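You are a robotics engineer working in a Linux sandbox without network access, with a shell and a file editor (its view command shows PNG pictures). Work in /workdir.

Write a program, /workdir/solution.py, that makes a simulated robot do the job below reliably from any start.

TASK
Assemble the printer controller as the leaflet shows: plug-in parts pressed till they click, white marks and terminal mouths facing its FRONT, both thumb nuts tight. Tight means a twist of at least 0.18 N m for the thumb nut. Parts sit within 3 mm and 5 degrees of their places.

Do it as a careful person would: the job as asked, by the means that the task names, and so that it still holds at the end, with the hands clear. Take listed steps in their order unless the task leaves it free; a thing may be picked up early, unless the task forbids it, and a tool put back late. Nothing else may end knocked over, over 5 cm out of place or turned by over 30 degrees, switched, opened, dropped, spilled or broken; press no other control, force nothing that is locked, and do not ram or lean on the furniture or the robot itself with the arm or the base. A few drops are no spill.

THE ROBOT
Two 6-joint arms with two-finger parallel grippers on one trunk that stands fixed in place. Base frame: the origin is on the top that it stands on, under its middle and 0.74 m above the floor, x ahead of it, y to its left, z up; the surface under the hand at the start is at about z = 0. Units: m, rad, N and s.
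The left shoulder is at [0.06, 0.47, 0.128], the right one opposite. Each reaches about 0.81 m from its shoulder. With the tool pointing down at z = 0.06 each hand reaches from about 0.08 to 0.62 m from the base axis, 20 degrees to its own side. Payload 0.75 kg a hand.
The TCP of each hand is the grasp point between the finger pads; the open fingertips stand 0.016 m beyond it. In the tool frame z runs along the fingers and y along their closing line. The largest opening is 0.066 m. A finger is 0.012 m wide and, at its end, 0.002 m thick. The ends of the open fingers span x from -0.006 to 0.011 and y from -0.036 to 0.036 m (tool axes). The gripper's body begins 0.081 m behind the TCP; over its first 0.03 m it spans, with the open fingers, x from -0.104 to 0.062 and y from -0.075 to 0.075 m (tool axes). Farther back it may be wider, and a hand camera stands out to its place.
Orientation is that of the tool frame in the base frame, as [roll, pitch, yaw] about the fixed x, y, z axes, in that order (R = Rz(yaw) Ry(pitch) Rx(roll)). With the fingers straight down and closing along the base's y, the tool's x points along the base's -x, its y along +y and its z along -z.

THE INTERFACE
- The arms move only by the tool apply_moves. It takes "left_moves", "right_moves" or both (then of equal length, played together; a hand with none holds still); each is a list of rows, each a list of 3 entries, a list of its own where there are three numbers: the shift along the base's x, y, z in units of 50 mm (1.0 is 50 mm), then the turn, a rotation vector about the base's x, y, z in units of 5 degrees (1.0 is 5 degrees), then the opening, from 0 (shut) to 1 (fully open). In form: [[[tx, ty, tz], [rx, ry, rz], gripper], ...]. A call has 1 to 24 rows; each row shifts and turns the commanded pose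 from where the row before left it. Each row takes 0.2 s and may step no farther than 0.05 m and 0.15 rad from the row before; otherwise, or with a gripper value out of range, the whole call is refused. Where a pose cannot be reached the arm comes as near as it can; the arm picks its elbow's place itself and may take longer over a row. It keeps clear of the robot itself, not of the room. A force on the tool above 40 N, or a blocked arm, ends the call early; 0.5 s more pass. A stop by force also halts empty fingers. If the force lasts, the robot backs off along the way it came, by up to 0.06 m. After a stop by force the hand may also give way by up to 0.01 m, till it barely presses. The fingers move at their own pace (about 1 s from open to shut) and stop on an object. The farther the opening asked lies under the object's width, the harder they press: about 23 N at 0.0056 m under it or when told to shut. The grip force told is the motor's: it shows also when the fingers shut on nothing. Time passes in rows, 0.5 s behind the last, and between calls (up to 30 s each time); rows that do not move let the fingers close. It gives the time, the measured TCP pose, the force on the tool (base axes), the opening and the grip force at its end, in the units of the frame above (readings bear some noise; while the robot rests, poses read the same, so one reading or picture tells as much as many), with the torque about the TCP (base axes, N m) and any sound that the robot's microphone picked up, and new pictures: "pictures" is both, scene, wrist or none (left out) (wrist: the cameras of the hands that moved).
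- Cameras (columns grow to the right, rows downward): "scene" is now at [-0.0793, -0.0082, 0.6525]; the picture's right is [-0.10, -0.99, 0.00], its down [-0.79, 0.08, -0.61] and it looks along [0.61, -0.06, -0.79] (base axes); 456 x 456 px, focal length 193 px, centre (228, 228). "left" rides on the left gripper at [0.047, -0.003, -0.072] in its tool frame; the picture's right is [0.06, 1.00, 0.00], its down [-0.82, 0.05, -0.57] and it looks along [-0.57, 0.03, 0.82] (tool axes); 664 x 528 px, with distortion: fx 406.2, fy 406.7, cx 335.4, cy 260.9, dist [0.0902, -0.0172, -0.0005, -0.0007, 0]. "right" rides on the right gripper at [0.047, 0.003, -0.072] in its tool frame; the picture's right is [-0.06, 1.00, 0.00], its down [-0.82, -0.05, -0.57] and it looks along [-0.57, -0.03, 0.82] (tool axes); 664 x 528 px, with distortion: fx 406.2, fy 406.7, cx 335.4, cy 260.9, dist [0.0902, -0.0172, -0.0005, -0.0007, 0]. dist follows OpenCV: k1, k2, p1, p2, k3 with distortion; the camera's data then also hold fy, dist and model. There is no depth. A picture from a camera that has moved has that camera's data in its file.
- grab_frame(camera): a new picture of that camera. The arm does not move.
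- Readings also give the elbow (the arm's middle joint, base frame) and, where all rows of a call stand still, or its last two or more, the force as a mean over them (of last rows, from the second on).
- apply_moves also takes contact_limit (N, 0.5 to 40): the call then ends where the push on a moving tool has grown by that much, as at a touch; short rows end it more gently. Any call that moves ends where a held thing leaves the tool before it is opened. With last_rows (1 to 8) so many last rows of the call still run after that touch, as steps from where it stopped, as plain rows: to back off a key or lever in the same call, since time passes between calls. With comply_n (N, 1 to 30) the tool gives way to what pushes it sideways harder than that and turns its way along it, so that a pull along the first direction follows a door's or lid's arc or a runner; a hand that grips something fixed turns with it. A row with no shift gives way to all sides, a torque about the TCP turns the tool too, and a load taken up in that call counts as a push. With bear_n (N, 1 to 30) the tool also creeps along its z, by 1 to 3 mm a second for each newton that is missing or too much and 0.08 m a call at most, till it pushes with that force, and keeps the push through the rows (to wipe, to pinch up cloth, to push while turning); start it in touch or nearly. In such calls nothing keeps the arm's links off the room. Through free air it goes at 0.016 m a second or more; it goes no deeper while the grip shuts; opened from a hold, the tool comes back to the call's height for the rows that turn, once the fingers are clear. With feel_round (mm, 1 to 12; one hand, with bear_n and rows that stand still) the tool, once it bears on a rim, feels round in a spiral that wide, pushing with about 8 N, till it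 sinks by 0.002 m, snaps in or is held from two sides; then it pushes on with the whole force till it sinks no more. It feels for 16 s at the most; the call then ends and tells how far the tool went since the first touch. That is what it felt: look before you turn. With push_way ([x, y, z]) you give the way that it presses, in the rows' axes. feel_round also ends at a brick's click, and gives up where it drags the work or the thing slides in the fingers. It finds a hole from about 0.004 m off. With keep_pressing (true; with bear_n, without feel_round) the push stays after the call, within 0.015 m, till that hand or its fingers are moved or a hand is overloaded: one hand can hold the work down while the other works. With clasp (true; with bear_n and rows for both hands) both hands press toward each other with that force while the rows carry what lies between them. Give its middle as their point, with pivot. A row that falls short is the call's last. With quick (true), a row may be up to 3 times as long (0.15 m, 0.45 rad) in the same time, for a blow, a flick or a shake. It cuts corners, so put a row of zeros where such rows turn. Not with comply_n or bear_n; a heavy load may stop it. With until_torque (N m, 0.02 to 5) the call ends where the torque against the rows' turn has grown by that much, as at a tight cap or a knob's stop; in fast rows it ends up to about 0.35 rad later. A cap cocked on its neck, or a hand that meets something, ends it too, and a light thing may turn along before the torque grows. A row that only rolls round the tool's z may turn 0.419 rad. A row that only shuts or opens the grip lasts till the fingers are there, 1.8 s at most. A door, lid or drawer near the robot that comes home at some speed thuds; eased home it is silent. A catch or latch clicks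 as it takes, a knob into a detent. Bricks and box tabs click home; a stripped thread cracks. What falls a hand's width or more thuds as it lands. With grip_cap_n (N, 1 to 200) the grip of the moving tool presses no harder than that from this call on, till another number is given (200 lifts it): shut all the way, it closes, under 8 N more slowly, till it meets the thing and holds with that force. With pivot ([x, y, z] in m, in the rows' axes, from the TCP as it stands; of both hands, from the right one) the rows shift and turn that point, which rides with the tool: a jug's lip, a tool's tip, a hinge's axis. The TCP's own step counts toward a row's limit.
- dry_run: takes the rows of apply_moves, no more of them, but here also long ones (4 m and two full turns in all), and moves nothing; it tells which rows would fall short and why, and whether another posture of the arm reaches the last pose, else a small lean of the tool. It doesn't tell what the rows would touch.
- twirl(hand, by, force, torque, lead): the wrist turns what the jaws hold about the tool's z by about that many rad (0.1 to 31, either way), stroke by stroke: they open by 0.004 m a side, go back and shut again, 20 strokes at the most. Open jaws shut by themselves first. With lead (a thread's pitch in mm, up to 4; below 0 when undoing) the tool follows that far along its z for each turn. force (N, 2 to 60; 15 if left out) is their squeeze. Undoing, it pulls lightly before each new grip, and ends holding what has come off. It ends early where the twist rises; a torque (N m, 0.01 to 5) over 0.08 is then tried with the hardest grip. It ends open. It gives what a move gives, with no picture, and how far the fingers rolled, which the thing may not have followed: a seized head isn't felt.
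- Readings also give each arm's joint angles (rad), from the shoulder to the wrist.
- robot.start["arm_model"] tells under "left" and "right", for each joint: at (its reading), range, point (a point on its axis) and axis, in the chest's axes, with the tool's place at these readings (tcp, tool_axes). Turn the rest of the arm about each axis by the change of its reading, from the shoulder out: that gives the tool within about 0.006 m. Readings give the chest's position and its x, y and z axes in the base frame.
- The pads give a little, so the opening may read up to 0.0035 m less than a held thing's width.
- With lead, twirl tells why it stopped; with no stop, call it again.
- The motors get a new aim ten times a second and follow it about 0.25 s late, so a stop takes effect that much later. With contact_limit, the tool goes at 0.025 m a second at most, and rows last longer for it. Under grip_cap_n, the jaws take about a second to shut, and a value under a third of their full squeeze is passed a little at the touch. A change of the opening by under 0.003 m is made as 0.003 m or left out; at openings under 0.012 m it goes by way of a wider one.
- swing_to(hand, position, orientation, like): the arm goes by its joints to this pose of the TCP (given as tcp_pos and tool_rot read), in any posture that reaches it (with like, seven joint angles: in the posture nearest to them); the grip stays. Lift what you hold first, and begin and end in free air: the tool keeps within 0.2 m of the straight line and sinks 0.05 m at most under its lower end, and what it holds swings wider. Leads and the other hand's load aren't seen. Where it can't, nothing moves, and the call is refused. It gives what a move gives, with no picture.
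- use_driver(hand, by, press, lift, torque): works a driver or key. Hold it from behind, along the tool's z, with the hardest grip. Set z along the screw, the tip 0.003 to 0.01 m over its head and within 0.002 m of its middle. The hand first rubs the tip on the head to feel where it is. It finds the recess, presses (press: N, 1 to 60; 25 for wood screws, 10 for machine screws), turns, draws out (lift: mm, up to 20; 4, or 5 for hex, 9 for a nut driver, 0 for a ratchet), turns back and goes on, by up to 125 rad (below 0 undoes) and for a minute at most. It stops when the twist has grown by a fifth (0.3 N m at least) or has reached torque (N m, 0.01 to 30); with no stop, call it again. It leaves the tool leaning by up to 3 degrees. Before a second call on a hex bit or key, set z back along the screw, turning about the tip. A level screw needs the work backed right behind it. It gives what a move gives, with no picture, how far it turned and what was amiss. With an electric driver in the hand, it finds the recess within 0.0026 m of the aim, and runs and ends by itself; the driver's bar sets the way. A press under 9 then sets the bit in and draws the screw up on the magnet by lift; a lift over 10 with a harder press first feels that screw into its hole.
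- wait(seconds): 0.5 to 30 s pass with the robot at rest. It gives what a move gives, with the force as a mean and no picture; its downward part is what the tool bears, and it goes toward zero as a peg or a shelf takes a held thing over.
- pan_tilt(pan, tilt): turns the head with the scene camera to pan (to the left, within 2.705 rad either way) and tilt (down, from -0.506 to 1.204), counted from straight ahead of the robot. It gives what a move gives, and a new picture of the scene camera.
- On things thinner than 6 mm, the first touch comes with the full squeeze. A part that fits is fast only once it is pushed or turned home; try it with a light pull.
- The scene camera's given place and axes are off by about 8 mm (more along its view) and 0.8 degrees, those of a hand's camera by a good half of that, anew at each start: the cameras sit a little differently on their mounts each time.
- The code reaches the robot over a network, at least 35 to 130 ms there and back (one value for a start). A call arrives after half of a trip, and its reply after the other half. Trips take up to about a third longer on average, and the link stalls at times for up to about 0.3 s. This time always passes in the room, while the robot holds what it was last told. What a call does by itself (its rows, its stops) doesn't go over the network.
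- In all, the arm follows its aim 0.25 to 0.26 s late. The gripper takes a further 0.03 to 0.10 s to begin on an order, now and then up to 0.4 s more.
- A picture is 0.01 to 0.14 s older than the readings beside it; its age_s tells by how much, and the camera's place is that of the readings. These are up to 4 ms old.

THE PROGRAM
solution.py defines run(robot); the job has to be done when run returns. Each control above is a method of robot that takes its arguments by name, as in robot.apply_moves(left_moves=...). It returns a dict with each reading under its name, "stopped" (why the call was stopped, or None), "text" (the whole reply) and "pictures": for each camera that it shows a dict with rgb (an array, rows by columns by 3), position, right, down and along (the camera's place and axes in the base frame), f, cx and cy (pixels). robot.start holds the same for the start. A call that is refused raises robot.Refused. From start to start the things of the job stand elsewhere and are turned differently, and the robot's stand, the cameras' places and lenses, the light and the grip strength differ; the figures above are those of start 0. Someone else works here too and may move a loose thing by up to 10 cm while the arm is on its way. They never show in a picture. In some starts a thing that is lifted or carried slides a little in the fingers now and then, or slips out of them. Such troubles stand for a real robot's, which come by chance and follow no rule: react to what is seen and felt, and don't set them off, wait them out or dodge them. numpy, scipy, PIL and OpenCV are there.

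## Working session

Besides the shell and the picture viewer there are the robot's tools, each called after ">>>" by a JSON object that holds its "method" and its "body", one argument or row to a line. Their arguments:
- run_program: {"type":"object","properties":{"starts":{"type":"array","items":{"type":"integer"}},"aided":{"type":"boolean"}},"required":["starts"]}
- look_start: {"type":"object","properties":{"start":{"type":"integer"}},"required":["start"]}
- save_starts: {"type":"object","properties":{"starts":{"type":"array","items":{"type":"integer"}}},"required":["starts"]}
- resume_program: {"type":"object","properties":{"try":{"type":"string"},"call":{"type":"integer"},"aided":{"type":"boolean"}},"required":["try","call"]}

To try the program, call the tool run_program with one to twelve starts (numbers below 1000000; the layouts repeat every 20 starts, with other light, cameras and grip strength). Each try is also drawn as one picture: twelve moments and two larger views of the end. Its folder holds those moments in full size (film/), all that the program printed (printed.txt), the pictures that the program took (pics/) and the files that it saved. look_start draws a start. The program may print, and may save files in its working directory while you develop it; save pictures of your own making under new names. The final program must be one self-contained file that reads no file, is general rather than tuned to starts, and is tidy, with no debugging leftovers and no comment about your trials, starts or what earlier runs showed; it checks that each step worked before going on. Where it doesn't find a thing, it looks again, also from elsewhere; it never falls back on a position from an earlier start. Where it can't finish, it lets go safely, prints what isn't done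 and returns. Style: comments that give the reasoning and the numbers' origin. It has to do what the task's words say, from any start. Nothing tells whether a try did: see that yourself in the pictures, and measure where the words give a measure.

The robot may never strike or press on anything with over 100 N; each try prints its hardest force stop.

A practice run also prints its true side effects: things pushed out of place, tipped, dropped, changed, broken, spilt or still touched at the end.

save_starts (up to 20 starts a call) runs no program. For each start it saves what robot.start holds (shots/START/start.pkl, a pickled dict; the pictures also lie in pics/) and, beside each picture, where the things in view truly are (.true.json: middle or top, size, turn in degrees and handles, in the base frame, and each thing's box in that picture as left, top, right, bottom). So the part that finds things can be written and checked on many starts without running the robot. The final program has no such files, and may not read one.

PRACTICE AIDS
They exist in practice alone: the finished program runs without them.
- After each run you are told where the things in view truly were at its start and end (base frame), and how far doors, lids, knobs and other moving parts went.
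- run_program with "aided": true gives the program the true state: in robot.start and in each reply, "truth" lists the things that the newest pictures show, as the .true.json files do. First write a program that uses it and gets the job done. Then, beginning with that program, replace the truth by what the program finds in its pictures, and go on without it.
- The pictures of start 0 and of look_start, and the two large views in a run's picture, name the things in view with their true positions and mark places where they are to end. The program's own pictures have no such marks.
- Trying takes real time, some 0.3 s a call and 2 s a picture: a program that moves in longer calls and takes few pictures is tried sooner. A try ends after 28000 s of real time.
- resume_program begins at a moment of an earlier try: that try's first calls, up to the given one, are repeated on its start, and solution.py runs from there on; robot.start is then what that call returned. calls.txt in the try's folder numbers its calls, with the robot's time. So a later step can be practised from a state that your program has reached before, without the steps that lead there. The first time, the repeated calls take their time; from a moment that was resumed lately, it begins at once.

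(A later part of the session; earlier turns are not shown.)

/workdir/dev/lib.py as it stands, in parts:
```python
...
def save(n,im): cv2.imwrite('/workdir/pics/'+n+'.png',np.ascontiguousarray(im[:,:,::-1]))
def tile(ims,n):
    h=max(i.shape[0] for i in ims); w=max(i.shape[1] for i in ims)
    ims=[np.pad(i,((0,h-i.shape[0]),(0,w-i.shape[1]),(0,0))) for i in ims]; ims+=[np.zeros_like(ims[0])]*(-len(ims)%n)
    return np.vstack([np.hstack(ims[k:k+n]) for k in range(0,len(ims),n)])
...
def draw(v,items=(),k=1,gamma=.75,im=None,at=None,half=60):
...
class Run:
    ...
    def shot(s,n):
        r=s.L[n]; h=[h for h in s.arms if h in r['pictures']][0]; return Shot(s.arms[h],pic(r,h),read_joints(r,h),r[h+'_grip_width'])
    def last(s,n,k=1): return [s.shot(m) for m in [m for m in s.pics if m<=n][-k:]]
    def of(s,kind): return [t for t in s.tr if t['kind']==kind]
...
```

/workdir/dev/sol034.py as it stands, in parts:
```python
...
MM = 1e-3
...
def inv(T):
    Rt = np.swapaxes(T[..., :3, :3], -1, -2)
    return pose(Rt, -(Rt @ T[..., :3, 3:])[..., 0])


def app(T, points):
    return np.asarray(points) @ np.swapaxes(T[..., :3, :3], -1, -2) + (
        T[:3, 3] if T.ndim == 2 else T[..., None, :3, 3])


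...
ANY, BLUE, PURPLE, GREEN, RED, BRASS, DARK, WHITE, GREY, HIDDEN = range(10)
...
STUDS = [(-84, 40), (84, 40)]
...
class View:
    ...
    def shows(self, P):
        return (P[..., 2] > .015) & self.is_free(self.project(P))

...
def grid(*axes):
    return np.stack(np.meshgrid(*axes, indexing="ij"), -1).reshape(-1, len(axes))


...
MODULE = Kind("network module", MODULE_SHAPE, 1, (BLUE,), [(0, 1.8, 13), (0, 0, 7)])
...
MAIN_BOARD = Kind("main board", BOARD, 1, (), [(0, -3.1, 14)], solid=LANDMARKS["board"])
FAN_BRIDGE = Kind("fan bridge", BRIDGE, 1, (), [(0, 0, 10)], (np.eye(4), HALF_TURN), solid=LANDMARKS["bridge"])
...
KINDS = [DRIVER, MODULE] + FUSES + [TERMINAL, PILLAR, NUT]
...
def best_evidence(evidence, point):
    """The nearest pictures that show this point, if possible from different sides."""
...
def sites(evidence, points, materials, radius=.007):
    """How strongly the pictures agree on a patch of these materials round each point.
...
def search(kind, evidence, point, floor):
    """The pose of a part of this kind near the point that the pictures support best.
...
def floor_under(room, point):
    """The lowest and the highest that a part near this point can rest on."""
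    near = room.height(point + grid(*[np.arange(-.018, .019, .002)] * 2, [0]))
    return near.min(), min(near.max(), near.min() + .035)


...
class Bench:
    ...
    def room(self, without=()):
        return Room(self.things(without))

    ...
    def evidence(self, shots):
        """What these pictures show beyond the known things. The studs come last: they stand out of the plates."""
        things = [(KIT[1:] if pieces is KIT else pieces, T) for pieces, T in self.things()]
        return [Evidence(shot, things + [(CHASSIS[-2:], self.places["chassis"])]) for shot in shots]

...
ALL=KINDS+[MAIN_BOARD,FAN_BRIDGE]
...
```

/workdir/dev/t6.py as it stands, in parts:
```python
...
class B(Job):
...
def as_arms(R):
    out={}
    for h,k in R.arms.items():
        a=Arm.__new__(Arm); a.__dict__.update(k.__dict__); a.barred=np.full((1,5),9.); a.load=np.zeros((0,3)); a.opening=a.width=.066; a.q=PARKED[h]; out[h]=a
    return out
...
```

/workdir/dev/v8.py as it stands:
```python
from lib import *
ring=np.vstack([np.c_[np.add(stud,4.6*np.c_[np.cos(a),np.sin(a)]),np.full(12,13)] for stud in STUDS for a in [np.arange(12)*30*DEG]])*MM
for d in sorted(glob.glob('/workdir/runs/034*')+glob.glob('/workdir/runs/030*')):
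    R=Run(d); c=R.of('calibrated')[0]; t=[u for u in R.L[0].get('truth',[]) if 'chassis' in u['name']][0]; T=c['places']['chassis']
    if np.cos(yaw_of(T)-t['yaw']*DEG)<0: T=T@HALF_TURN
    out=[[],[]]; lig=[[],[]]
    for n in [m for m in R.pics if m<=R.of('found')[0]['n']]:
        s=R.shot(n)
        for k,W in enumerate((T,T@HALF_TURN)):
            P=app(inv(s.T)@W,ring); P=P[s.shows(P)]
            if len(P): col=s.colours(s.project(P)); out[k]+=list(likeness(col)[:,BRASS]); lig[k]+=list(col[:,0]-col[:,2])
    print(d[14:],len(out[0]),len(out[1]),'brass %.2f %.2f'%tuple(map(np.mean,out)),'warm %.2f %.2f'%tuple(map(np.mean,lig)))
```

```bash
cd /workdir; cat src/j_grasps.py; cat dev/tv.py; cat dev/v1.py; ls runs | tail -20
```

```text
# ----------------------------------------------------------------- grasps
TIP = np.array([3.5, 0, 16]) * MM       # the middle of the fingers' ends, in the tool frame
# A nut is turned about the tool's z, but the pads hold it best about their middle.
NUT_AXIS = 1.3 * MM * X


class Grasps:
    """The ways to hold a kind of part: tool poses in its frame, with width and cost.

    The fingers close along one of its axes and come from any side. A grasp
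    counts if the pads get a fair patch of flat face, and nothing that stands
    out farther is within 1.5 mm of their outline.
    """

    def __init__(self, kind):
        tools, widths, areas = [], [], []
        offsets = grid([-2.5, 0, 2.5], [0], [-1, 1.5, 4, 7]) * MM
        if kind is NUT:
            offsets[:, 0] = offsets[:, 0] * .2 + TIP[0] - NUT_AXIS[0]
        approaches = DOWN @ about(Y, np.arange(48) * 7.5 * DEG)
        if not kind.round:
            approaches = np.vstack([other @ approaches @ half for other in rot([0 * X, X * np.pi / 2, Z * np.pi / 2])
                                    for half in about(Z, [0, np.pi])])
        for grip in kind.grips:
            cloud = skin(kind.pieces, 1)
            cloud = cloud[norm(cloud - grip) < .035] - grip
            for R in approaches:
                x, y, z = np.moveaxis(np.float32(cloud @ R)[None] - np.float32(offsets - TIP)[:, None], -1, 0) / MM
                out = np.maximum(z - 16, np.maximum(-1.6 - .366 * (16 - z) - x, x - 8.5 - .172 * (16 - z)))
                lo, hi = np.where(out < 1.5, y, 99).min(1), np.where(out < 1.5, y, -99).max(1)
                area = np.minimum(*(np.sum((out < -.7) & (abs(y - end[:, None]) < .5), 1) for end in (lo, hi)))
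                for k in np.flatnonzero((area >= 10) & (hi - lo < 50)):
                    tools.append(pose(R, grip + R @ (offsets[k] - TIP + (lo[k] + hi[k]) / 2 * MM * Y)))
                    widths.append((hi[k] - lo[k]) * MM)
                    areas.append(area[k])
        self.tools, self.widths, self.areas = np.array(tools), np.array(widths), np.array(areas)
        self.costs = 8 / np.sqrt(np.minimum(self.areas, 130)) - .7


@functools.cache
def grasps_of(kind):
    return Grasps(kind)


def hand_cost(room, tools, widths):
    """The cost of the hand's lean and of its nearness to things, with the fingers this far apart."""
    lean = angle(tools[:, :3, 2], -Z)
    cost = np.where(lean < 56 * DEG, (lean / (45 * DEG)) ** 2, np.inf)
    for batch in np.array_split(np.flatnonzero(np.isfinite(cost)), len(tools) // 200 + 1):
        T = np.float32(tools[batch])
        palm = app(T, np.float32(PALM_SKIN))
        free = room.clear(palm, 8, 6) & room.clear(palm - .04 * T[:, None, :3, 2], 8, 6)
        cost[batch] += np.where(free, .4 * ~room.clear(palm, 16, 12), np.inf)
        batch, T = batch[free], T[free]
        half = np.float32(widths[batch, None] / 2) * T[:, :3, 1]
        points = np.hstack([app(T, np.float32(FINGER_SKIN * [1, side, 1])) + side * half[:, None] for side in (-1, 1)])
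        cost[batch] += np.where(room.clear(points, 1, .3), .3 * ~room.clear(points, 2, 1.8) + .3 * ~room.clear(points, 4, .3), np.inf)
    return cost


def reach_cost(arm, tools):
    """The cost of nearness to the joints' limits, at these poses and some way above them."""
    q = arm.joints_for(np.stack([tools, shifted(tools, .03 * Z)]))
    return np.where(arm.usable(q, -.1).all(0), .5 * ~within_limits(q, 0).all(0) + .3 * ~within_limits(q, .2).all(0), np.inf)


GAPS = (3.5 * MM, 2 * MM)       # between each finger and the part, before it is gripped
RELEASE_GAP = 1.8 * MM
# A push down on leaning fingers bends the soft wrist, and so jams the part.
PRESSING_LEAN = 17 * DEG


def option_costs(arms, room, kind, poses, gaps, which=slice(None)):
    """For each arm and grasp: the least cost of the hand at one of these poses of the part, that pose and the gap."""
    grasps = grasps_of(kind)
    tools = poses[:, None] @ grasps.tools[which]
    widths = np.broadcast_to(grasps.widths[which], tools.shape[:2])
    cost = np.full((len(gaps), len(poses), len(arms), tools.shape[1]), np.inf)
    steep = np.nonzero(tools[..., 2, 2] < -.55)
    if len(steep[0]):
        reach = np.array([reach_cost(arm, tools[steep]) for arm in arms]).T
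        near = np.isfinite(reach).any(1)
        i, j = steep[0][near], steep[1][near]
        for k, gap in enumerate(gaps):
            cost[k, i, :, j] = reach[near] + (hand_cost(room, tools[i, j], widths[i, j] + 2 * gap) + .7 * k)[:, None]
    return cost


class Move:
    """One arm takes the part, seen as lying at start, by a grasp and brings it to end.

    held is the part's pose in the tool frame: at first as planned, then as seen.
    """
    # Between the pads a part can only slide, or turn about the closing line.
    SLIDES = grid(np.arange(-5, 5.1, .5), [0], np.arange(-6, 6.1, .5)) * MM
    TURNS = np.array([0, -6, 6, -12, 12, -18, 18, -26, 26]) * DEG

    def __init__(self, cost, arm, kind, g, start, gap, end, final):
        grasps = grasps_of(kind)
        self.cost, self.arm, self.kind, self.start, self.gap, self.end, self.final = cost, arm, kind, start, gap, end, final
        self.grasp, self.width, self.held = grasps.tools[g], grasps.widths[g], inv(grasps.tools[g])
        self.docked = False     # whether it is in its seat or on its stud, and so must not be carried off
        self.felt = self.marks = None

    @property
    def fits_fingers(self):
        """The pads give, so the opening reads about 1 mm under the part's width."""
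        return abs(self.arm.width + MM - self.width) < 2.5 * MM

    @property
    def foot(self):
        """Where the middle of the part's lower end is to go."""
        ends = app(self.end, [[0, 0, 0], [0, 0, 2 * self.kind.middle[2]]])
        return ends[ends[:, 2].argmin()]

    @property
    def offset(self):
        """How far it now is from there."""
        return app(self.arm.tool @ self.held @ inv(self.end), self.foot) - self.foot

    def in_tool_frame(self, shot):
        view = copy.copy(shot)
        view.T = self.arm.mount
        return view, view.creases()

    def memorise(self, shot):
        """Note the part's edges as they show when the fingers have just shut on it."""
        view, creases = self.in_tool_frame(shot)
        self.felt, M = self.held, inv(view.T) @ self.held
        px = np.argwhere(view.cover(self.kind.pieces, M, 2) & (abs(creases) > .85))[:, ::-1]
        px = px[::len(px) // 300 + 1]
        depth, face = self.kind.solid.cast(M, view.rays(px))
        depth = np.where(face < 0, app(M, self.kind.middle)[2], depth)
        self.marks = app(inv(M), view.rays(px) * depth[:, None]), view.at(creases, px)

    def compare(self, shot):
        """Update held if the part has moved in the fingers since then; whether it is recognised.

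        The model's edges alone fit false poses too well in so close a view. They count
        for less than the noted ones, and any movement has to pay for itself.
        """
        (view, creases), solid = self.in_tool_frame(shot), self.kind.solid

        def support(M, points, edges, by=0):
            px = view.project(app(M, points) + (self.SLIDES @ view.T[:3, :3])[:, None]) + by
            return np.maximum((view.at(creases, px) * np.conj(edges)).real, 0) / (len(edges) + 10)

        turned, scores = [nudge(self.felt, np.r_[0, 0, 0, turn * Y], TIP - .004 * Z) for turn in self.TURNS], []
        for M in inv(view.T) @ np.array(turned):
            i, normal, _ = solid.edges(view, M)
            i, normal = i[::len(i) // 200 + 1], normal[::len(i) // 200 + 1]
            drawn = np.max([support(M, solid.points[i], (normal @ [1, 1j]) ** 2, by * normal) for by in (-1, 0, 1)], 0)
            scores.append(.3 * drawn.sum(1) + .7 * support(M, *self.marks).sum(1))
        worth = np.array(scores) - .012 * norm(self.SLIDES) / MM - .004 * abs(self.TURNS)[:, None] / DEG
        turn, slide = np.unravel_index(worth.argmax(), worth.shape)
        if turn or norm(self.SLIDES[slide]) > 1.2 * MM:
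            self.felt = shifted(turned[turn], self.SLIDES[slide])
        sag = .04 if solid.radius > .05 else .01
        fit = Fit(solid, [view], self.felt, (5, 3, 2), (.0007, .0005, .0007, .01, sag, .01), TIP)
        change = gap_between(fit.T, self.held, TIP)
        trace("held", T=fit.T, T0=self.held, agreed=fit.agreed, count=fit.count, width=self.arm.width, near=scores[turn][slide], slide=self.SLIDES[slide], turn=self.TURNS[turn])  #dev
        if scores[turn][slide] < .2 and fit.agreed < .55:
            return False
        if norm(change[:3]) > .4 * MM or norm(change[3:]) > 1.5 * DEG:
            self.held = fit.T
        return True


def plan_move(arms, room, part, seat, spots, doubt):
    """The first move of the cheapest way from where the part lies to its seat, or None.

    Where no one grasp suits both ends, or only an awkward one, the part is first
    set down at one of the spots: turned, stood up or within the other arm's reach.
    doubt is added at random to the costs, so that a second try differs from the first.
    """
    kind, grasps = part.kind, grasps_of(part.kind)
    starts, seats = part.T @ kind.turns, seat @ kind.turns
    taking = option_costs(arms, room, kind, starts, GAPS)
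    seating = 1.5 * option_costs(arms, room, kind, seats, [RELEASE_GAP])[0]
    lean = angle((seat @ grasps.tools)[:, :3, 2], -Z)
    if kind is NUT:
        seating[..., lean > DEG] = np.inf
    elif kind in PLUGS:     # a leaning hand has to let go and take it again to press it
        seating += 1.5 * (lean > PRESSING_LEAN)
    rng = np.random.default_rng(int(doubt * 100))
    take = taking.min((0, 1)) + grasps.costs + doubt * rng.random(len(grasps.costs))
    give = seating.min(0) + .5 * grasps.costs

    def move(cost, a, g, end, final):
        gap, start = np.unravel_index(taking[:, :, a, g].argmin(), taking.shape[:2])
        return Move(cost, arms[a], kind, g, starts[start], GAPS[gap], end, final)

    a, g = np.unravel_index((take + give).argmin(), take.shape)
    best = move(take[a, g] + give[a, g], a, g, seats[seating[:, a, g].argmin()], True)
    setting_down, bare = 2., Room([])
    if best.cost < setting_down + take.min() + give.min() or kind.solid.radius > .05 or not len(spots):
        return best if np.isfinite(best.cost) else None
    places = np.array([flat(*spot, yaw) for spot in spots for yaw in np.arange(12) * 30 * DEG])

    def via(T, before, gap):
        """Costs by place, arm and grasp, for the few grasps that suit both the bare floor and the other end."""
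        some = np.flatnonzero(np.isfinite(before).any(0) & ((T @ grasps.tools)[:, 2, 2] < -.55))
        rough = before[:, some] + hand_cost(bare, T @ grasps.tools[some], grasps.widths[some])
        some = some[np.unique(np.argsort(rough)[:, :20])]
        return some, before[:, some] + option_costs(arms, room, kind, places @ T, [gap], some)[0]

    # The second move goes to the seat, or else stands the part up for a third one.
    second = give + .5 * grasps.costs
    for rest, tipping in kind.rests:
        for release, awry in kind.releases(rest, tipping) if rest[2, 2] > .99 else ():
            standing = hand_cost(bare, release @ grasps.tools, grasps.widths + 2 * GAPS[0])
            second = np.minimum(second, standing + awry + grasps.costs + setting_down + 1)
    for rest, tipping in kind.rests:
        if tipping < 14 * DEG and not kind.round:
            continue
        # Where even that would not do, each step toward upright counts as progress.
        onward = np.min([via(rest @ same, second, GAPS[0])[1].min((1, 2), initial=14 + 5 * Part(kind, rest).tilt)
                         for same in kind.alike], 0) + doubt * rng.random(len(places))
        for release, awry in kind.releases(rest, tipping):
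            some, cost = via(release, take, GAPS[0])
            if len(some):
                cost += onward[:, None, None] + setting_down + awry + (tipping < 14 * DEG)     # it may roll
                k, a, g = np.unravel_index(cost.argmin(), cost.shape)
                if cost[k, a, g] < best.cost:
                    best = move(cost[k, a, g], a, some[g], places[k] @ release, False)
    return best if np.isfinite(best.cost) else None
"tv.py run [from_n [to_n]]: the trace in short"
from lib import *
import re
def g6(T,T0=np.eye(4),pivot=None):
    g=gap_between(T,T0,T0[:3,3] if pivot is None else pivot); return '[%.1f %.1f %.1f | %.0f %.0f %.0f]'%(*g[:3]/MM,*g[3:]/DEG)
def said(t):
    return ' '.join(l for l in t.splitlines() if not re.match(r'(clock|left_|right_|chest|head|truth|picture|camera|(left|right) joint)',l))[:330]
if __name__=='__main__':
  run=sys.argv[1]; lo=int(sys.argv[2]) if len(sys.argv)>2 else 0; hi=int(sys.argv[3]) if len(sys.argv)>3 else 1e9
  for t in traces(run):
    k,n=t['kind'],t['n']
    if not lo<=n<=hi or k in('send','settle','rejected','calibrated') or k=='state' and t['what'] in('at','x','lowered','eased','regripped') or k in('chassis','found') and t['agreed']>.5 and not os.environ.get('ALL'): continue
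    if k=='ckpt': print(n,'ckpt',t['done'],t.get('clock'))
    elif k=='stock': print(n,'stock',t['shots'],'; '.join('%s %.0f,%.0f,%.0f t%.0f w%.2f a%.2f l%.1f'%(p[0][:4],*p[1][:3,3]/MM,angle(p[1][:3,2],Z)/DEG,*p[2:]) for p in t['parts']))
    elif k=='move': print(n,'move',t['name'],t['side'],'final' if t['final'] else 'via','cost %.1f tilt %.0f lean %.0f/%.0f w %.1f gap %.1f'%(t['cost'],t['tilt']/DEG,angle((t['start']@t['grasp'])[:3,2],-Z)/DEG,angle((t['end']@t['grasp'])[:3,2],-Z)/DEG,t['width']/MM,t['gap']/MM),'tip',(app(t['grasp'],TIP)/MM).round().astype(int),'y',t['grasp'][:3,1].round().astype(int),'z',t['grasp'][:3,2].round(1))
    elif k in('before','held','chassis','found'): print(n,k,g6(t['T'],t['T0']),'a %.2f n %d'%(t['agreed'],t['count']),'w %.1f near %.2f'%(t['width']/MM,t.get('near',0)) if 'width' in t else '')
    elif k=='gripped': print(n,k,'%.1f of %.1f'%(t['width']/MM,t['due']/MM),(t['slip'][:3]/MM).round(1))
    elif k=='state': print(n,t['what'],g6(t['T']),said(t['text'])[:110])
    elif k=='result': print(n,k,g6(t['T']),'a %.2f col %.0f'%(t['agreed'],t.get('colour',0)))
    elif k=='twist': print(n,k,'%.2f q %.2f lag %.3f w %.1f'%(t['twist'],t['q'],t['lag'],t['width']/MM),(t['off']/MM).round(1))
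    elif k=='stroke': print(n,k,'%.1f'%t['turned'],(t['axis']/MM).round(1),t['grips'],(t['misses']/MM).round(1))
    elif k=='balked': print(n,k,t['q'].round(2),t['goal'].round(2),said(t['text'])[:150])
    elif k=='trouble': print(n,k,t['text'].replace('the commanded pose is now the measured one','').replace('(the readings are from after the stop)','')[-150:])
    else: print(n,k,*[(a,np.round(b,4)) if isinstance(b,(float,np.ndarray)) else b for a,b in t.items() if a not in('kind','n')])
"v1.py run call x y kind: offline inspect"
from t6 import *
import lib
rej=[]
lib.trace=lambda kind,**kw: rej.append(kw) if kind=='rejected' else None
run,n,x,y=sys.argv[1],int(sys.argv[2]),float(sys.argv[3]),float(sys.argv[4]); cnt=int(sys.argv[5]) if len(sys.argv)>5 else 3
R=Run(run); ck=[t for t in R.of('ckpt') if t['n']<=n][-1]; ALL=KINDS+[MAIN_BOARD,FAN_BRIDGE]
b=B(as_arms(R),dict(ck['places']),[],R.leaflet); b.mounted=[(ALL[k],T) for k,T in ck['mounted']]
shots=R.last(n,cnt); pts=grid(*[np.arange(-.04,.04,.003)]*2,[0]); b.take_stock(shots,pts[norm(pts)<.04]+[x,y,0])
print(run,n,[(p.kind.name,(p.middle/MM).round().tolist(),int(p.tilt/DEG),round(p.worth,2),round(p.agreed,2),round(p.lead,2)) for p in b.parts],'rej',[(t['part'] and (t['part'][0][:4],round(t['part'][1],2),round(t['part'][2],2))) for t in rej])
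save('v_%s_%d'%(run,n),tile([draw(s,[(p.kind.solid,p.T) for p in b.parts],3,at=np.array([x,y,.01]),half=70) for s in shots],3))
030_start31
030_start32
030_start34
030_start35
030_start39
031_start20
031_start39
032_start20
033_start20
034_start33
034_start36
034_start38
034_start40
034_start43
034_start47
034_start51
034_start52
034_start54
034_start59
035_start52
```

```bash
cd /workdir/dev; cat > v9.py <<'E'
from lib import *
ims=[]
for d in ('034_start40','034_start59','034_start52'):
    R=Run(d); T=R.places['chassis']; k=0
    for n in [m for m in R.pics if m<=R.of('found')[0]['n']][::-1]:
        s=R.shot(n)
        for stud in STUDS:
            p=app(T,np.array([*stud,13])*MM)
            if s.shows(app(inv(s.T),p[None])).all() and k<6: ims.append(draw(s,[],3,at=p,half=35)); k+=1
    ims+=[0*ims[0]]*(6-k)
save('v9',tile(ims,6))
E
python v9.py; python tv.py 034_start47 880 1000 | cut -c1-220
```

```text
881 result [-0.1 0.9 -0.6 | 3 3 -1] a 0.75 col 50
882 ckpt 8 1851.4
882 seat 8 network module
888 stock 3 netw 469,-61,9 t0 w0.56 a0.68 l0.6
888 move network module right via cost 2.6 tilt 0 lean 8/7 w 17.5 gap 3.5 tip [ 0  4 11] y [-1  0  0] z [-0.  -0.1 -1. ]
891 before [-0.0 0.2 -0.4 | 1 1 -0] a 0.80 n 383 
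896 gripped 17.0 of 17.5 [-0.2 -0.  -0.4]
899 held [-0.1 0.2 0.4 | -0 -0 0] a 0.64 n 283 w 17.0 near 0.76
902 held [0.1 0.0 -0.2 | 0 0 -0] a 0.76 n 283 w 17.0 near 0.69
916 stock 3 
974 stock 25 term 64,-295,7 t90 w1.10 a0.74 l0.4; term 79,-241,6 t90 w1.11 a0.78 l0.5; term 253,-279,16 t90 w1.08 a0.74 l0.4; term 144,-167,6 t90 w1.01 a0.79 l0.3; thum 438,-367,9 t0 w0.70 a0.75 l0.7; thum 444,-268,10 t0
996 stock 8 
```

View /workdir/pics/v9.png

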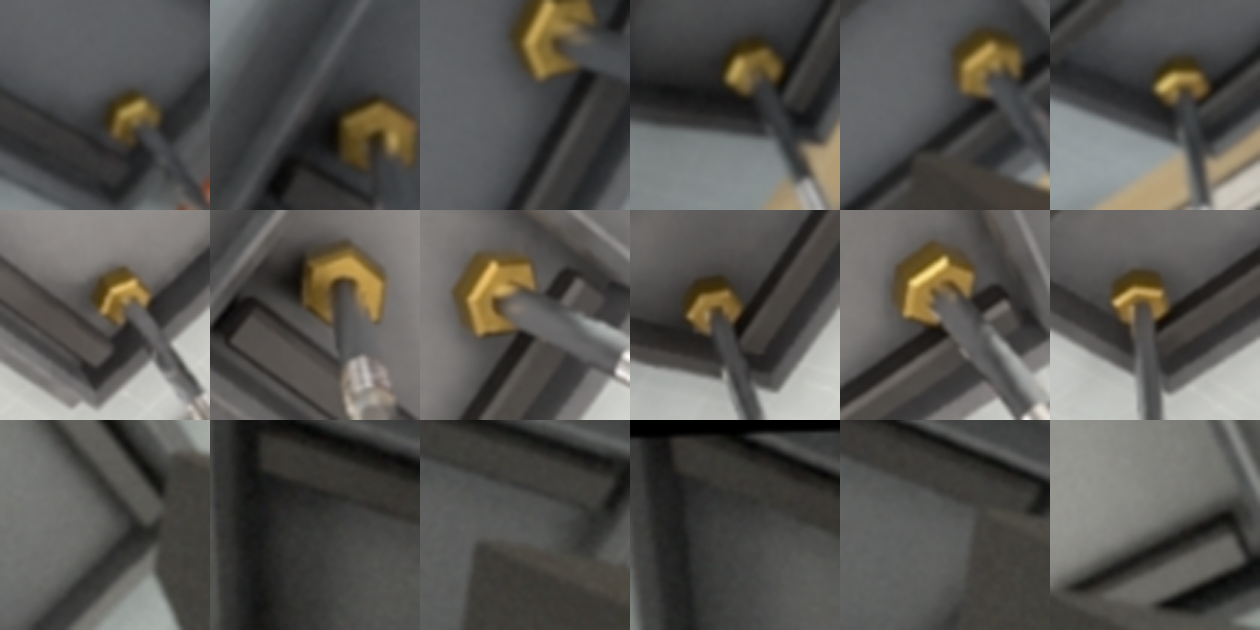

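```bash
cd /workdir/dev; python v8.py 2>&1 | cut -c1-80; python v1.py 034_start47 916 .224 0 3; cat src/i_parts.py 2>/dev/null || cat ../src/i_parts.py
```

```text
030_start20 120 138 brass 0.07 0.00 warm 0.04 0.01
030_start23 191 171 brass 0.59 0.00 warm 0.46 0.01
030_start24 149 173 brass 0.63 0.00 warm 0.48 0.01
030_start27 190 202 brass 0.72 0.00 warm 0.43 0.03
030_start29 212 176 brass 0.63 0.00 warm 0.43 0.01
030_start31 192 179 brass 0.57 0.00 warm 0.38 0.02
030_start32 194 189 brass 0.57 0.00 warm 0.45 0.02
030_start34 195 218 brass 0.58 0.00 warm 0.42 0.01
030_start35 124 182 brass 0.61 0.00 warm 0.42 0.00
030_start39 165 226 brass 0.59 0.00 warm 0.32 -0.01
034_start33 190 195 brass 0.50 0.00 warm 0.34 0.00
034_start36 175 163 brass 0.65 0.00 warm 0.44 0.02
034_start38 187 198 brass 0.62 0.00 warm 0.40 0.01
034_start40 114 144 brass 0.09 0.00 warm 0.06 0.00
034_start43 156 143 brass 0.65 0.00 warm 0.45 0.01
034_start47 177 209 brass 0.59 0.00 warm 0.43 0.03
034_start51 157 163 brass 0.57 0.00 warm 0.38 0.02
034_start52 169 205 brass 0.40 0.00 warm 0.27 0.01
034_start54 216 186 brass 0.61 0.00 warm 0.44 0.01
034_start59 159 170 brass 0.18 0.00 warm 0.10 0.02
034_start47 916 [] rej [('thum', np.float64(0.0), np.float64(0.19)), ('pill', np.float64(0.21), np.float64(0.25)), ('pill', np.float64(0.2), np.float64(0.17)), ('pill', np.float64(0.21), np.float64(0.2)), ('pill', np.float64(0.16), np.float64(0.13)), ('pill', np.float64(0.2), np.float64(0.2)), ('pill', np.float64(0.18), np.float64(0.21))]


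# ------------------------------------------------------------ small parts

def directions(count):
    """Directions spread evenly over the sphere."""
    z, a = 1 - (2 * np.arange(count) + 1) / count, np.arange(count) * np.pi * (3 - 5 ** .5)
    return np.c_[np.sqrt(1 - z * z) * np.cos(a), np.sqrt(1 - z * z) * np.sin(a), z]


class Kind:
    """A kind of small part. alike are the turns that leave it as it was."""
    SIDES, SPOTS = directions(160), 80

    def __init__(self, name, pieces, count, colours, grips, alike=(np.eye(4),), round_=False, solid=None):
        self.name, self.pieces, self.count, self.colours = name, pieces, count, colours
        self.grips, self.alike, self.round = np.array(grips) * MM, np.array(alike), round_
        self.solid = solid or Solid(pieces, .7)
        self.middle, self.hull = self.solid.middle, self.solid.corners
        self.skin = skin(pieces, 3 if self.solid.radius < .05 else 10)
        spins = pose(about(Z, np.arange(0, 360, 15 if round_ else 360) * DEG))
        self.turns = (self.alike[:, None] @ spins).reshape(-1, 4, 4)

    def looks(self):
        """For each side it may be seen from: spots that show, their materials and the area (mm2) of each."""
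        steps = np.arange(-self.solid.radius, self.solid.radius, MM)
        rays, out = np.c_[grid(steps, steps) / .25, np.ones(len(steps) ** 2)], []
        for side in self.SIDES:
            M = pose(turn_onto(side, -Z), .25 * Z) @ pose(p=-self.middle)
            depth, face = self.solid.cast(M, rays)
            hit = np.flatnonzero(face >= 0)
            few = hit[np.linspace(0, len(hit) - 1, self.SPOTS).astype(int)]
            out.append((app(inv(M), rays[few] * depth[few, None]) - self.middle,
                        self.solid.materials[face[few]], len(hit) / self.SPOTS))
        spots, materials, area = map(np.array, zip(*out))
        return np.float32(spots), materials, area

    def attitudes(self):
        """Orientations to start a search from, some 20 degrees apart; the likeliest come exactly."""
        ups = np.vstack([np.eye(3), -np.eye(3), directions(90)])
        if self.round:
            return turn_onto(Z, np.vstack([ups, about(Z, np.arange(18) * 20 * DEG) @ X]))
        return (about(Z, np.arange(18) * 20 * DEG)[:, None] @ turn_onto(ups, Z)).reshape(-1, 3, 3)

    def on_floor(self, R):
        """Poses in these orientations that touch z = 0, the part's middle over the origin."""
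        p = -R @ self.middle
        p[..., 2] = -(R[..., 2, :] @ self.hull.T).min(-1)
        return pose(R, p)

    def rests(self):
        """The ways to stand on a flat floor, each with the tilt (rad) that the part falls back from."""
        rests = []
        for down in np.vstack([-np.eye(3), np.eye(3), ConvexHull(self.hull).equations[:, :3]]):
            rest = self.on_floor(turn_onto(down, -Z))
            corners, middle = app(rest, self.hull) / MM, app(rest, self.middle) / MM
            foot = cv2.convexHull(np.float32(corners[corners[:, 2] < .2, :2]))
            tipping = np.arctan2(cv2.pointPolygonTest(foot, (0, 0), True), middle[2])
            known = any(angle(rest[2, :3], (other @ self.turns)[:, 2, :3]).min() < 10 * DEG for other, _ in rests)
            if tipping > 9 * DEG and not known and (self.round or abs(down[:2]).min() < .01):
                rests.append((rest, tipping))
        return rests

    def releases(self, rest, tipping):
        """Poses to let the part go in so that it comes to this rest, each with its tilt."""
        tilts = [(axis, sign * tilt * DEG) for axis in (X, Y) for sign in (-1, 1) for tilt in (14, 28) if (tilt + 10) * DEG < tipping]
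        return [(self.on_floor(about(axis, tilt) @ rest[:3, :3]), abs(tilt)) for axis, tilt in [(X, 0)] + tilts]

    def apart(self, A, B):
        """The angle between two poses, as far as it makes a difference."""
        same = B @ self.alike
        if self.round:
            return angle(A[:3, 2], same[:, :3, 2]).min()
        return norm(rotvec(same[:, :3, :3] @ A[:3, :3].T)).min()


DRIVER = Kind("motor driver", DRIVER_SHAPE, 5, (BLUE, PURPLE), [(0, 1.4, 15), (0, 0, 7)])
MODULE = Kind("network module", MODULE_SHAPE, 1, (BLUE,), [(0, 1.8, 13), (0, 0, 7)])
BLUE_FUSE = Kind("blue fuse", fuse_shape(BLUE), 1, (BLUE,), [(0, 0, 13)], (np.eye(4), HALF_TURN))
RED_FUSE = Kind("red fuse", fuse_shape(RED), 1, (RED,), [(0, 0, 13)], (np.eye(4), HALF_TURN))
TERMINAL = Kind("terminal block", TERMINAL_SHAPE, 4, (GREEN,), [(0, 0, 15), (0, 0, 9), (0, 0, 4)])
PILLAR = Kind("pillar", PILLAR_SHAPE, 2, (WHITE,), [(0, 0, 26), (0, 0, 17)], (np.eye(4), pose(about(X, np.pi), .034 * Z)), True)
NUT = Kind("thumb nut", NUT_SHAPE, 2, (DARK,), [(0, 0, 10)], round_=True)
MAIN_BOARD = Kind("main board", BOARD, 1, (), [(0, -3.1, 14)], solid=LANDMARKS["board"])
FAN_BRIDGE = Kind("fan bridge", BRIDGE, 1, (), [(0, 0, 10)], (np.eye(4), HALF_TURN), solid=LANDMARKS["bridge"])
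FUSES = [BLUE_FUSE, RED_FUSE]
PLUGS = [DRIVER, MODULE, TERMINAL] + FUSES
KINDS = [DRIVER, MODULE] + FUSES + [TERMINAL, PILLAR, NUT]
HIGHEST_FLOOR = .066    # that a part can fall on: the mounted bridge


class Part:
    """A loose part as it was last seen. lead tells how far behind the best pose turned otherwise was."""

    def __init__(self, kind, T, merit=0., agreed=0., resting=False):
        self.kind, self.T, self.merit, self.agreed, self.resting, self.lead = kind, T, merit, agreed, resting, 1.

    @property
    def middle(self):
        return app(self.T, self.kind.middle)

    @property
    def worth(self):
        """Its merit as a share of what a flawless match would have."""
        _, materials, area = self.kind.looks
        return self.merit / np.mean(Evidence.FOR[materials].sum(1) * area)

    @property
    def convincing(self):
        """Weak colours will do where the edges fit very well: the module shows only a thin blue rim."""
        return self.worth > .2 and self.agreed > .48 or self.worth > .07 and self.agreed > .65

    @property
    def tilt(self):
        return angle((self.T @ self.kind.alike)[:, :3, 2], Z).min()


class Evidence:
    """For each pixel of a picture (at half size), what it says for or against each material being there."""
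    # Grey and dark are also the colours of the kit board and its shadows, so they prove less.
    FOR = np.float32([0, 1, 1, 1, 1, .5, .6, .8, .15, 0])
    AGAINST = np.float32([0, .7, .7, .7, .7, .3, .7, .5, .7, 0])

    def __init__(self, shot, things):
        self.shot, self.eye = shot, shot.T[:3, 3]
        small = cv2.resize(shot.rgb, None, fx=.5, fy=.5, interpolation=cv2.INTER_AREA)
        fits = likeness(small / shot.white)
        fits[..., WHITE] = self.paleness(small)
        # Bare metal mirrors what is round it, so it is only roughly grey.
        fits[..., GREY] = ramp(norm(tint_of(small / shot.white)[1]), .17, .11)
        self.greenness = np.float16(small @ [-.5, 1, -.5])
        self.gain = np.float16(fits * self.FOR - (1 - fits) * self.AGAINST) * shot.free[::2, ::2, None]
        unexplained = self.gain.copy()
        for pieces, T in things:
            if pieces is BOARD or pieces is BRIDGE:     # their plates hide what was listed before them
                plate = cv2.erode(shot.cover(pieces[:1], inv(shot.T) @ T, 0), np.ones((9, 9)))[::2, ::2] > 0
                self.gain[plate] = unexplained[plate]
            self.explain(pieces, T)

    def paleness(self, small):
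        """White plastic in the shade is no brighter than the kit board, but a trace less blue."""
        light, tint = tint_of(cv2.medianBlur(small, 3) / self.shot.white)
        warmth = np.float32(tint @ [16, -22])       # 0 for the kit board, 1 for white, 5 for the table
        bare = (norm(tint) < .03) & (light > .5)

        def behind(values, usual):
            levels = np.uint8(np.clip(np.where(bare, values - usual, 0) * 100 + 128, 0, 255))[::2, ::2].copy()
            return cv2.resize((cv2.medianBlur(levels, 25) - 128.) / 100, values.shape[::-1]) + usual

        usual_warmth, usual_light = (np.median(warmth[bare]), np.median(light[bare])) if bare.mean() > .1 else (0, 1)
        sign = ramp(warmth - behind(warmth, usual_warmth), .2, .55) + ramp(light / behind(light, usual_light), 1.1, 1.3)
        return np.minimum(sign, 1) * ramp(light, .4, .6) * ramp(norm(tint - [.022, -.03]), .06, .035)

    def explain(self, pieces, T):
        """Pixels that a known thing accounts for speak for nothing else of its colours."""
        M = inv(self.shot.T) @ T
        if pieces is BOARD:
            # A terminal block that has fallen on the board is of a far stronger green.
            plate, pieces = self.shot.cover(pieces[:1], M)[::2, ::2] > 0, pieces[1:]
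            if plate.any():
                keep = ramp(self.greenness[plate] / max(np.median(self.greenness[plate]), 10), 1.4, 1.8)
                self.gain[plate, GREEN] = np.minimum(self.gain[plate, GREEN], keep)
                self.gain[plate, DARK] = np.minimum(self.gain[plate, DARK], .6 - self.greenness[plate] / 20)
        colours = {piece[2] for piece in pieces}
        groups = [(pieces[pieces is BRIDGE:], range(HIDDEN) if pieces is LEAFLET else (DARK, WHITE, GREY, BRASS))] + [
            ([piece for piece in pieces if piece[2] in alike], alike)
            for alike in ((BLUE, PURPLE), (GREEN,), (RED,)) if colours.intersection(alike)]
        for group, materials in groups:
            covered = self.shot.cover(group, M, 8 if pieces is LEAFLET else 3)[::2, ::2] > 0
            for material in materials:
                self.gain[covered, material] = np.minimum(self.gain[covered, material], 0)

    def merit(self, kind, R, middles):
        """The evidence (mm2) for a part in each of these orientations and places."""
        if len(R) > 2000:
            return np.concatenate([self.merit(kind, R[k:k + 1000], middles[k:k + 1000]) for k in range(0, len(R), 1000)])
        spots, materials, area = kind.looks
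        side = (np.einsum("ni,nij->nj", self.eye - middles, R) @ kind.SIDES.T).argmax(1)
        back = inv(self.shot.T)
        P = spots[side] @ np.float32(back[:3, :3] @ R).swapaxes(1, 2) + np.float32(app(back, middles))[:, None]
        u, v = (np.clip(P[..., k] / P[..., 2] * np.float32(self.shot.f[k] / 2) + np.float32(self.shot.c[k] / 2 + .25),
                        0, self.gain.shape[1 - k] - 1).astype(np.int32) for k in (0, 1))
        return self.gain[v, u, materials[side]].sum(1, dtype=np.float32) * area[side]

    def sees(self, point, radius=.012):
        """The share of a ball round this point that shows."""
        P = app(inv(self.shot.T), point) + radius * np.array([[0, 0, 0], X, -X, Y, -Y])
        return self.shot.shows(P).mean()


def best_evidence(evidence, point):
    """The nearest pictures that show this point, if possible from different sides."""
    shown = [(e.sees(point) ** 2 / norm(e.eye - point), e) for e in evidence]
    shown, chosen = [[worth, e] for worth, e in shown if worth > 1.2], []
    while shown and len(chosen) < (6 if len(evidence) <= 6 else 4):
        shown.sort(key=lambda entry: entry[0])
        chosen.append(shown.pop()[1])
        for entry in shown:
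            entry[0] *= .6 + .4 * ramp(angle(entry[1].eye - point, chosen[-1].eye - point), 0, .4)
    return chosen


def sites(evidence, points, materials, radius=.007):
    """How strongly the pictures agree on a patch of these materials round each point.

    A part's patch ends close by, so what its wider surroundings have of them counts against it.
    """
    total, seen, least = np.zeros(len(points)), np.zeros(len(points)), np.ones(len(points))
    for e in evidence:
        P = app(inv(e.shot.T), points)
        shown = np.flatnonzero(e.shot.shows(P) & (P[:, 2] < .4))
        if len(shown):
            size = int(radius * e.shot.f[0] / np.median(P[shown, 2])) | 1
            patch = np.float32(np.maximum(e.gain[..., materials].max(-1), 0)) / e.FOR[materials[0]]
            u, v = (e.shot.project(P[shown]) / 2).astype(int).T
            near, wide = (cv2.blur(patch, (k * size, k * size))[v, u] for k in (1, 5))
            strength = np.maximum(near - 2 * np.maximum(wide - .2, 0), 0)
            total[shown] += strength
            seen[shown] += 1
            least[shown] = np.minimum(least[shown], strength)
    return (total + least * (seen > 0)) / (seen + 2)


def mouths_ahead(T, shots):
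    """Whether a terminal block's mouths are on the side where T has them: 1 if surely, -1 if surely not.

    Even at a slant of 10 degrees they are 30 % darker than the wall round them; a plain back is even within 6 %.
    """
    total = 0
    for shot in shots:
        eye = unit(app(inv(T), shot.T[:3, 3]) - TERMINAL.middle)
        front = -np.sign(eye[1])
        holes, wall = (app(inv(shot.T) @ T, grid(x, [-front * 6.35], z) * MM)
                       for x, z in (((-5, -3.4, 3.4, 5), (12.6, 13.6, 14.6)), ((-5, 0, 5), (8.6, 18.8))))
        if shot.shows(np.vstack([holes, wall])).all():
            holes, wall = shot.colours(shot.project(holes)), shot.colours(shot.project(wall))
            darker = 1 - np.median(holes[:, 1]) / max(np.median(wall[:, 1]), .01)
            total += front * (2 * ramp(darker, .04, .3) - 1) * ramp(abs(eye[1]), .12, .22) * likeness(wall)[:, GREEN].mean()
    return np.clip(total, -1, 1)


def search(kind, evidence, point, floor):
    """The pose of a part of this kind near the point that the pictures support best.

    Many poses are scored by their colours, the best are improved by random steps,
    and the edges are fitted last. This is done once with the part resting on one
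    of its faces, as most do, and once with it tilted at will.
    """
    rng = np.random.default_rng(0)

    def lowest(R):
        return (R[:, 2] @ (kind.hull - kind.middle).T).min(1)

    def merit(R, middles):
        # A part neither sinks into the floor nor hovers above what stands round it.
        above = (middles[:, 2] + lowest(R) - floor[0]) / MM
        wrong = np.maximum(-1 - above, 0) + np.maximum(above - (floor[1] - floor[0]) / MM - 1, 0)
        return np.mean([e.merit(kind, R, middles) for e in evidence], 0) - 15 * wrong

    def climb(R, middles, axes):
        middles[:, 2] = np.clip(middles[:, 2], floor[0] - lowest(R), floor[1] - lowest(R))
        scores = merit(R, middles)
        for k, keep in enumerate((90, 60, 40, 24, 16, 12)):
            best = np.argsort(-scores)[:keep]
            size = np.r_[0, np.ones(600 // keep)][:, None] * .75 ** k
            steps = rng.normal(size=(2, keep, len(size), 3)) * size
            R = (rot(steps[0] * axes * 9 * DEG) @ R[best, None]).reshape(-1, 3, 3)
            middles = (middles[best, None] + steps[1] * 2.5 * MM).reshape(-1, 3)
            scores = merit(R, middles)
            best = scores.reshape(keep, -1).argmax(1) + np.arange(keep) * len(size)
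            R, middles, scores = R[best], middles[best], scores[best]
        poses = []
        for k in np.argsort(-scores)[:np.sum(scores >= scores.max() - .4 * abs(scores.max()))]:
            T = pose(R[k], middles[k] - R[k] @ kind.middle)
            if all(kind.apart(T, other) > 15 * DEG for other in poses):
                poses.append(T)
        return poses[:3]

    def fitted(T, resting):
        tilt = .01 if resting else .2
        fit = Fit(kind.solid, [e.shot for e in evidence], T, (5, 4, 3, 2), (.002, .002, .002, tilt, tilt, .2))
        colours = merit(fit.T[None, :3, :3], app(fit.T, kind.middle)[None])[0]
        # With two more ways to adapt, a tilted pose has to be clearly the better one.
        return Part(kind, fit.T, max(colours, 0) * (.4 + fit.agreed) * (1 if resting else .92), fit.agreed, resting)

    R = np.array([about(Z, yaw * DEG) @ rest[:3, :3] for rest, _ in kind.rests for yaw in range(0, 360, 15)])
    around = point * [1, 1, 0] + grid(*[np.arange(-.014, .015, .0035)] * 2, [0])
    level = climb(np.repeat(R, len(around), 0), np.tile(around, (len(R), 1)), Z)
    starts = np.repeat([point, app(level[0], kind.middle)], 1 + 1000 // len(kind.attitudes), 0)
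    middles = np.repeat(starts, len(kind.attitudes), 0)
    tilted = climb(np.tile(kind.attitudes, (len(starts), 1, 1)), middles + rng.normal(0, .002, middles.shape), 1)
    found = [fitted(T, True) for T in level] + [fitted(T, False) for T in tilted]
    best = max(found, key=lambda part: part.merit)
    # Little tells a part's front from its back, and a round part's ends from each other.
    twin = about(X if kind.round else Z, np.pi)
    found.append(fitted(best.T @ pose(twin, kind.middle - twin @ kind.middle), best.resting))
    for part in found if kind is TERMINAL else ():
        part.merit *= 1 + .25 * min(mouths_ahead(part.T, [e.shot for e in evidence]), 0)
    best = max(found, key=lambda part: part.merit)
    rivals = [part.merit for part in found if kind.apart(part.T, best.T) > 40 * DEG]
    best.lead = 1 - max(rivals, default=0) / max(best.merit, 1)
    return best


def floor_under(room, point):
    """The lowest and the highest that a part near this point can rest on."""
    near = room.height(point + grid(*[np.arange(-.018, .019, .002)] * 2, [0]))
    return near.min(), min(near.max(), near.min() + .035)


def find_parts(evidence, room, points):
    """The parts near these points, and hints: the colour, place and best fit of what looks like one but is not sure.

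    room holds what they may rest on. The colours are gone through from the plainest
    to the faintest. Each part found explains its pixels, lest they be taken for another.
    """
    found, hints = [], []
    points = points[room.height(points) < HIGHEST_FLOOR]
    ground = np.min([room.height(points + step) for step in grid([-.004, 0, .004], [-.004, 0, .004], [0])], 0)
    points = np.vstack([points + (ground + z)[:, None] * Z for z in (.005, .012, .019)])
    for colour in (GREEN, RED, BLUE, DARK, WHITE):
        kinds = [kind for kind in KINDS if kind.colours[0] == colour]
        materials = sorted({m for kind in kinds for m in kind.colours})
        strength, failed = sites(evidence, points, materials), 0
        while strength.max(initial=0) > .1 and failed < 7:
            point = points[strength.argmax()]
            near = norm((points - point)[:, :2]) < .012
            point = np.average(points[near], 0, strength[near] ** 4)
            strength[near], chosen = 0, best_evidence(evidence, point)
            options = [search(kind, chosen, point, floor_under(room, point)) for kind in kinds if chosen]
            part = max(options, key=lambda part: part.merit, default=Part(kinds[0], pose(p=point)))
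            if not part.convincing or any(norm(part.middle - other.middle) < .009 for other in found):
                failed += 1
                hints.append((colour, point, part))
                trace("rejected", point=point, part=part and (part.kind.name, part.worth, part.agreed))  #dev
                continue
            found.append(part)
            for e in evidence:
                e.explain(part.kind.pieces, part.T)
            near = (norm(points - part.middle) < .05) & (strength > 0)
            strength[near] = sites(evidence, points[near], materials)
    return found, hints
```

View /workdir/pics/v_034_start47_916.png

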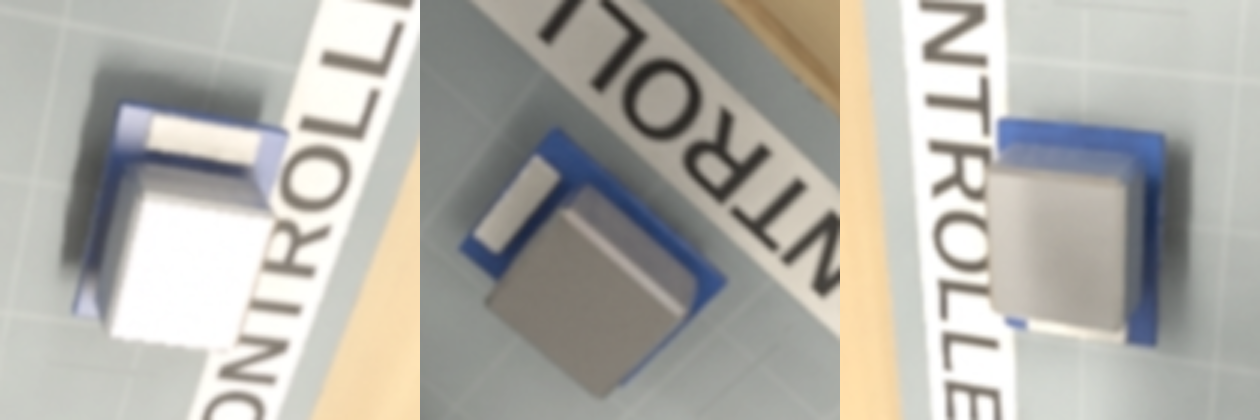

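```bash
cd /workdir/dev; cat > v10.py <<'E'
from t6 import *
import lib
run='034_start47'; R=Run(run); ALL=KINDS+[MAIN_BOARD,FAN_BRIDGE]
for n,cnt,x,y in ((916,3,.224,0),(974,25,.224,0),(888,3,.469,-.061)):
    ck=[t for t in R.of('ckpt') if t['n']<=n][-1]
    b=B(as_arms(R),dict(ck['places']),[],R.leaflet); b.mounted=[(ALL[k],T) for k,T in ck['mounted']]
    shots=R.last(n,cnt); ev=b.evidence(shots); pts=grid(*[np.arange(-.04,.04,.003)]*2,[0])+[x,y,0]
    for z in (.005,.012,.019):
        s=sites(ev,pts+[0,0,.009+z],[BLUE,PURPLE]); print(n,z,s.max().round(3),(pts[s.argmax()]/MM).round(),[sites([e],pts+[0,0,.009+z],[BLUE,PURPLE]).max().round(2)*1.5 for e in ev[:3]] if cnt<5 else '')
    p=search(MODULE,best_evidence(ev,np.array([x,y,.018])),np.array([x,y,.018]),floor_under(b.room(),np.array([x,y,.018]))); print('search',p.worth,p.agreed,p.middle/MM,p.lead)
    if n==916:
        save('v10',tile([np.uint8(255*np.clip(np.float32(e.gain[...,BLUE]),0,1))[...,None].repeat(3,2) for e in ev]+[s.rgb[::2,::2] for s in shots],3))
E
python v10.py
```

```text
916 0.005 0.079 [226.   8.   0.] [np.float64(0.06), np.float64(0.28500000000000003), np.float64(0.34500000000000003)]
916 0.012 0.065 [235.  -7.   0.] [np.float64(0.045), np.float64(0.28500000000000003), np.float64(0.315)]
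916 0.019 0.06 [238.  14.   0.] [np.float64(0.045), np.float64(0.28500000000000003), np.float64(0.30000000000000004)]
search 0.3730791198179757 0.7458053691275168 [230.36   0.05  18.39] 0.7604376118654976
974 0.005 0.091 [226.   8.   0.] 
974 0.012 0.084 [235.  14.   0.] 
974 0.019 0.074 [235.  14.   0.] 
search 0.3364608797771515 0.7688888888888888 [230.28  -0.13  18.6 ] 0.8952617397545402
888 0.005 0.14 [459. -65.   0.] [np.float64(0.375), np.float64(0.33), np.float64(0.10500000000000001)]
888 0.012 0.121 [456. -65.   0.] [np.float64(0.33), np.float64(0.315), np.float64(0.09)]
888 0.019 0.09 [453. -62.   0.] [np.float64(0.33), np.float64(0.28500000000000003), np.float64(0.09)]
search 0.5606936894402699 0.675967596759676 [469.   -61.03  18.06] 0.6344388758579143
```

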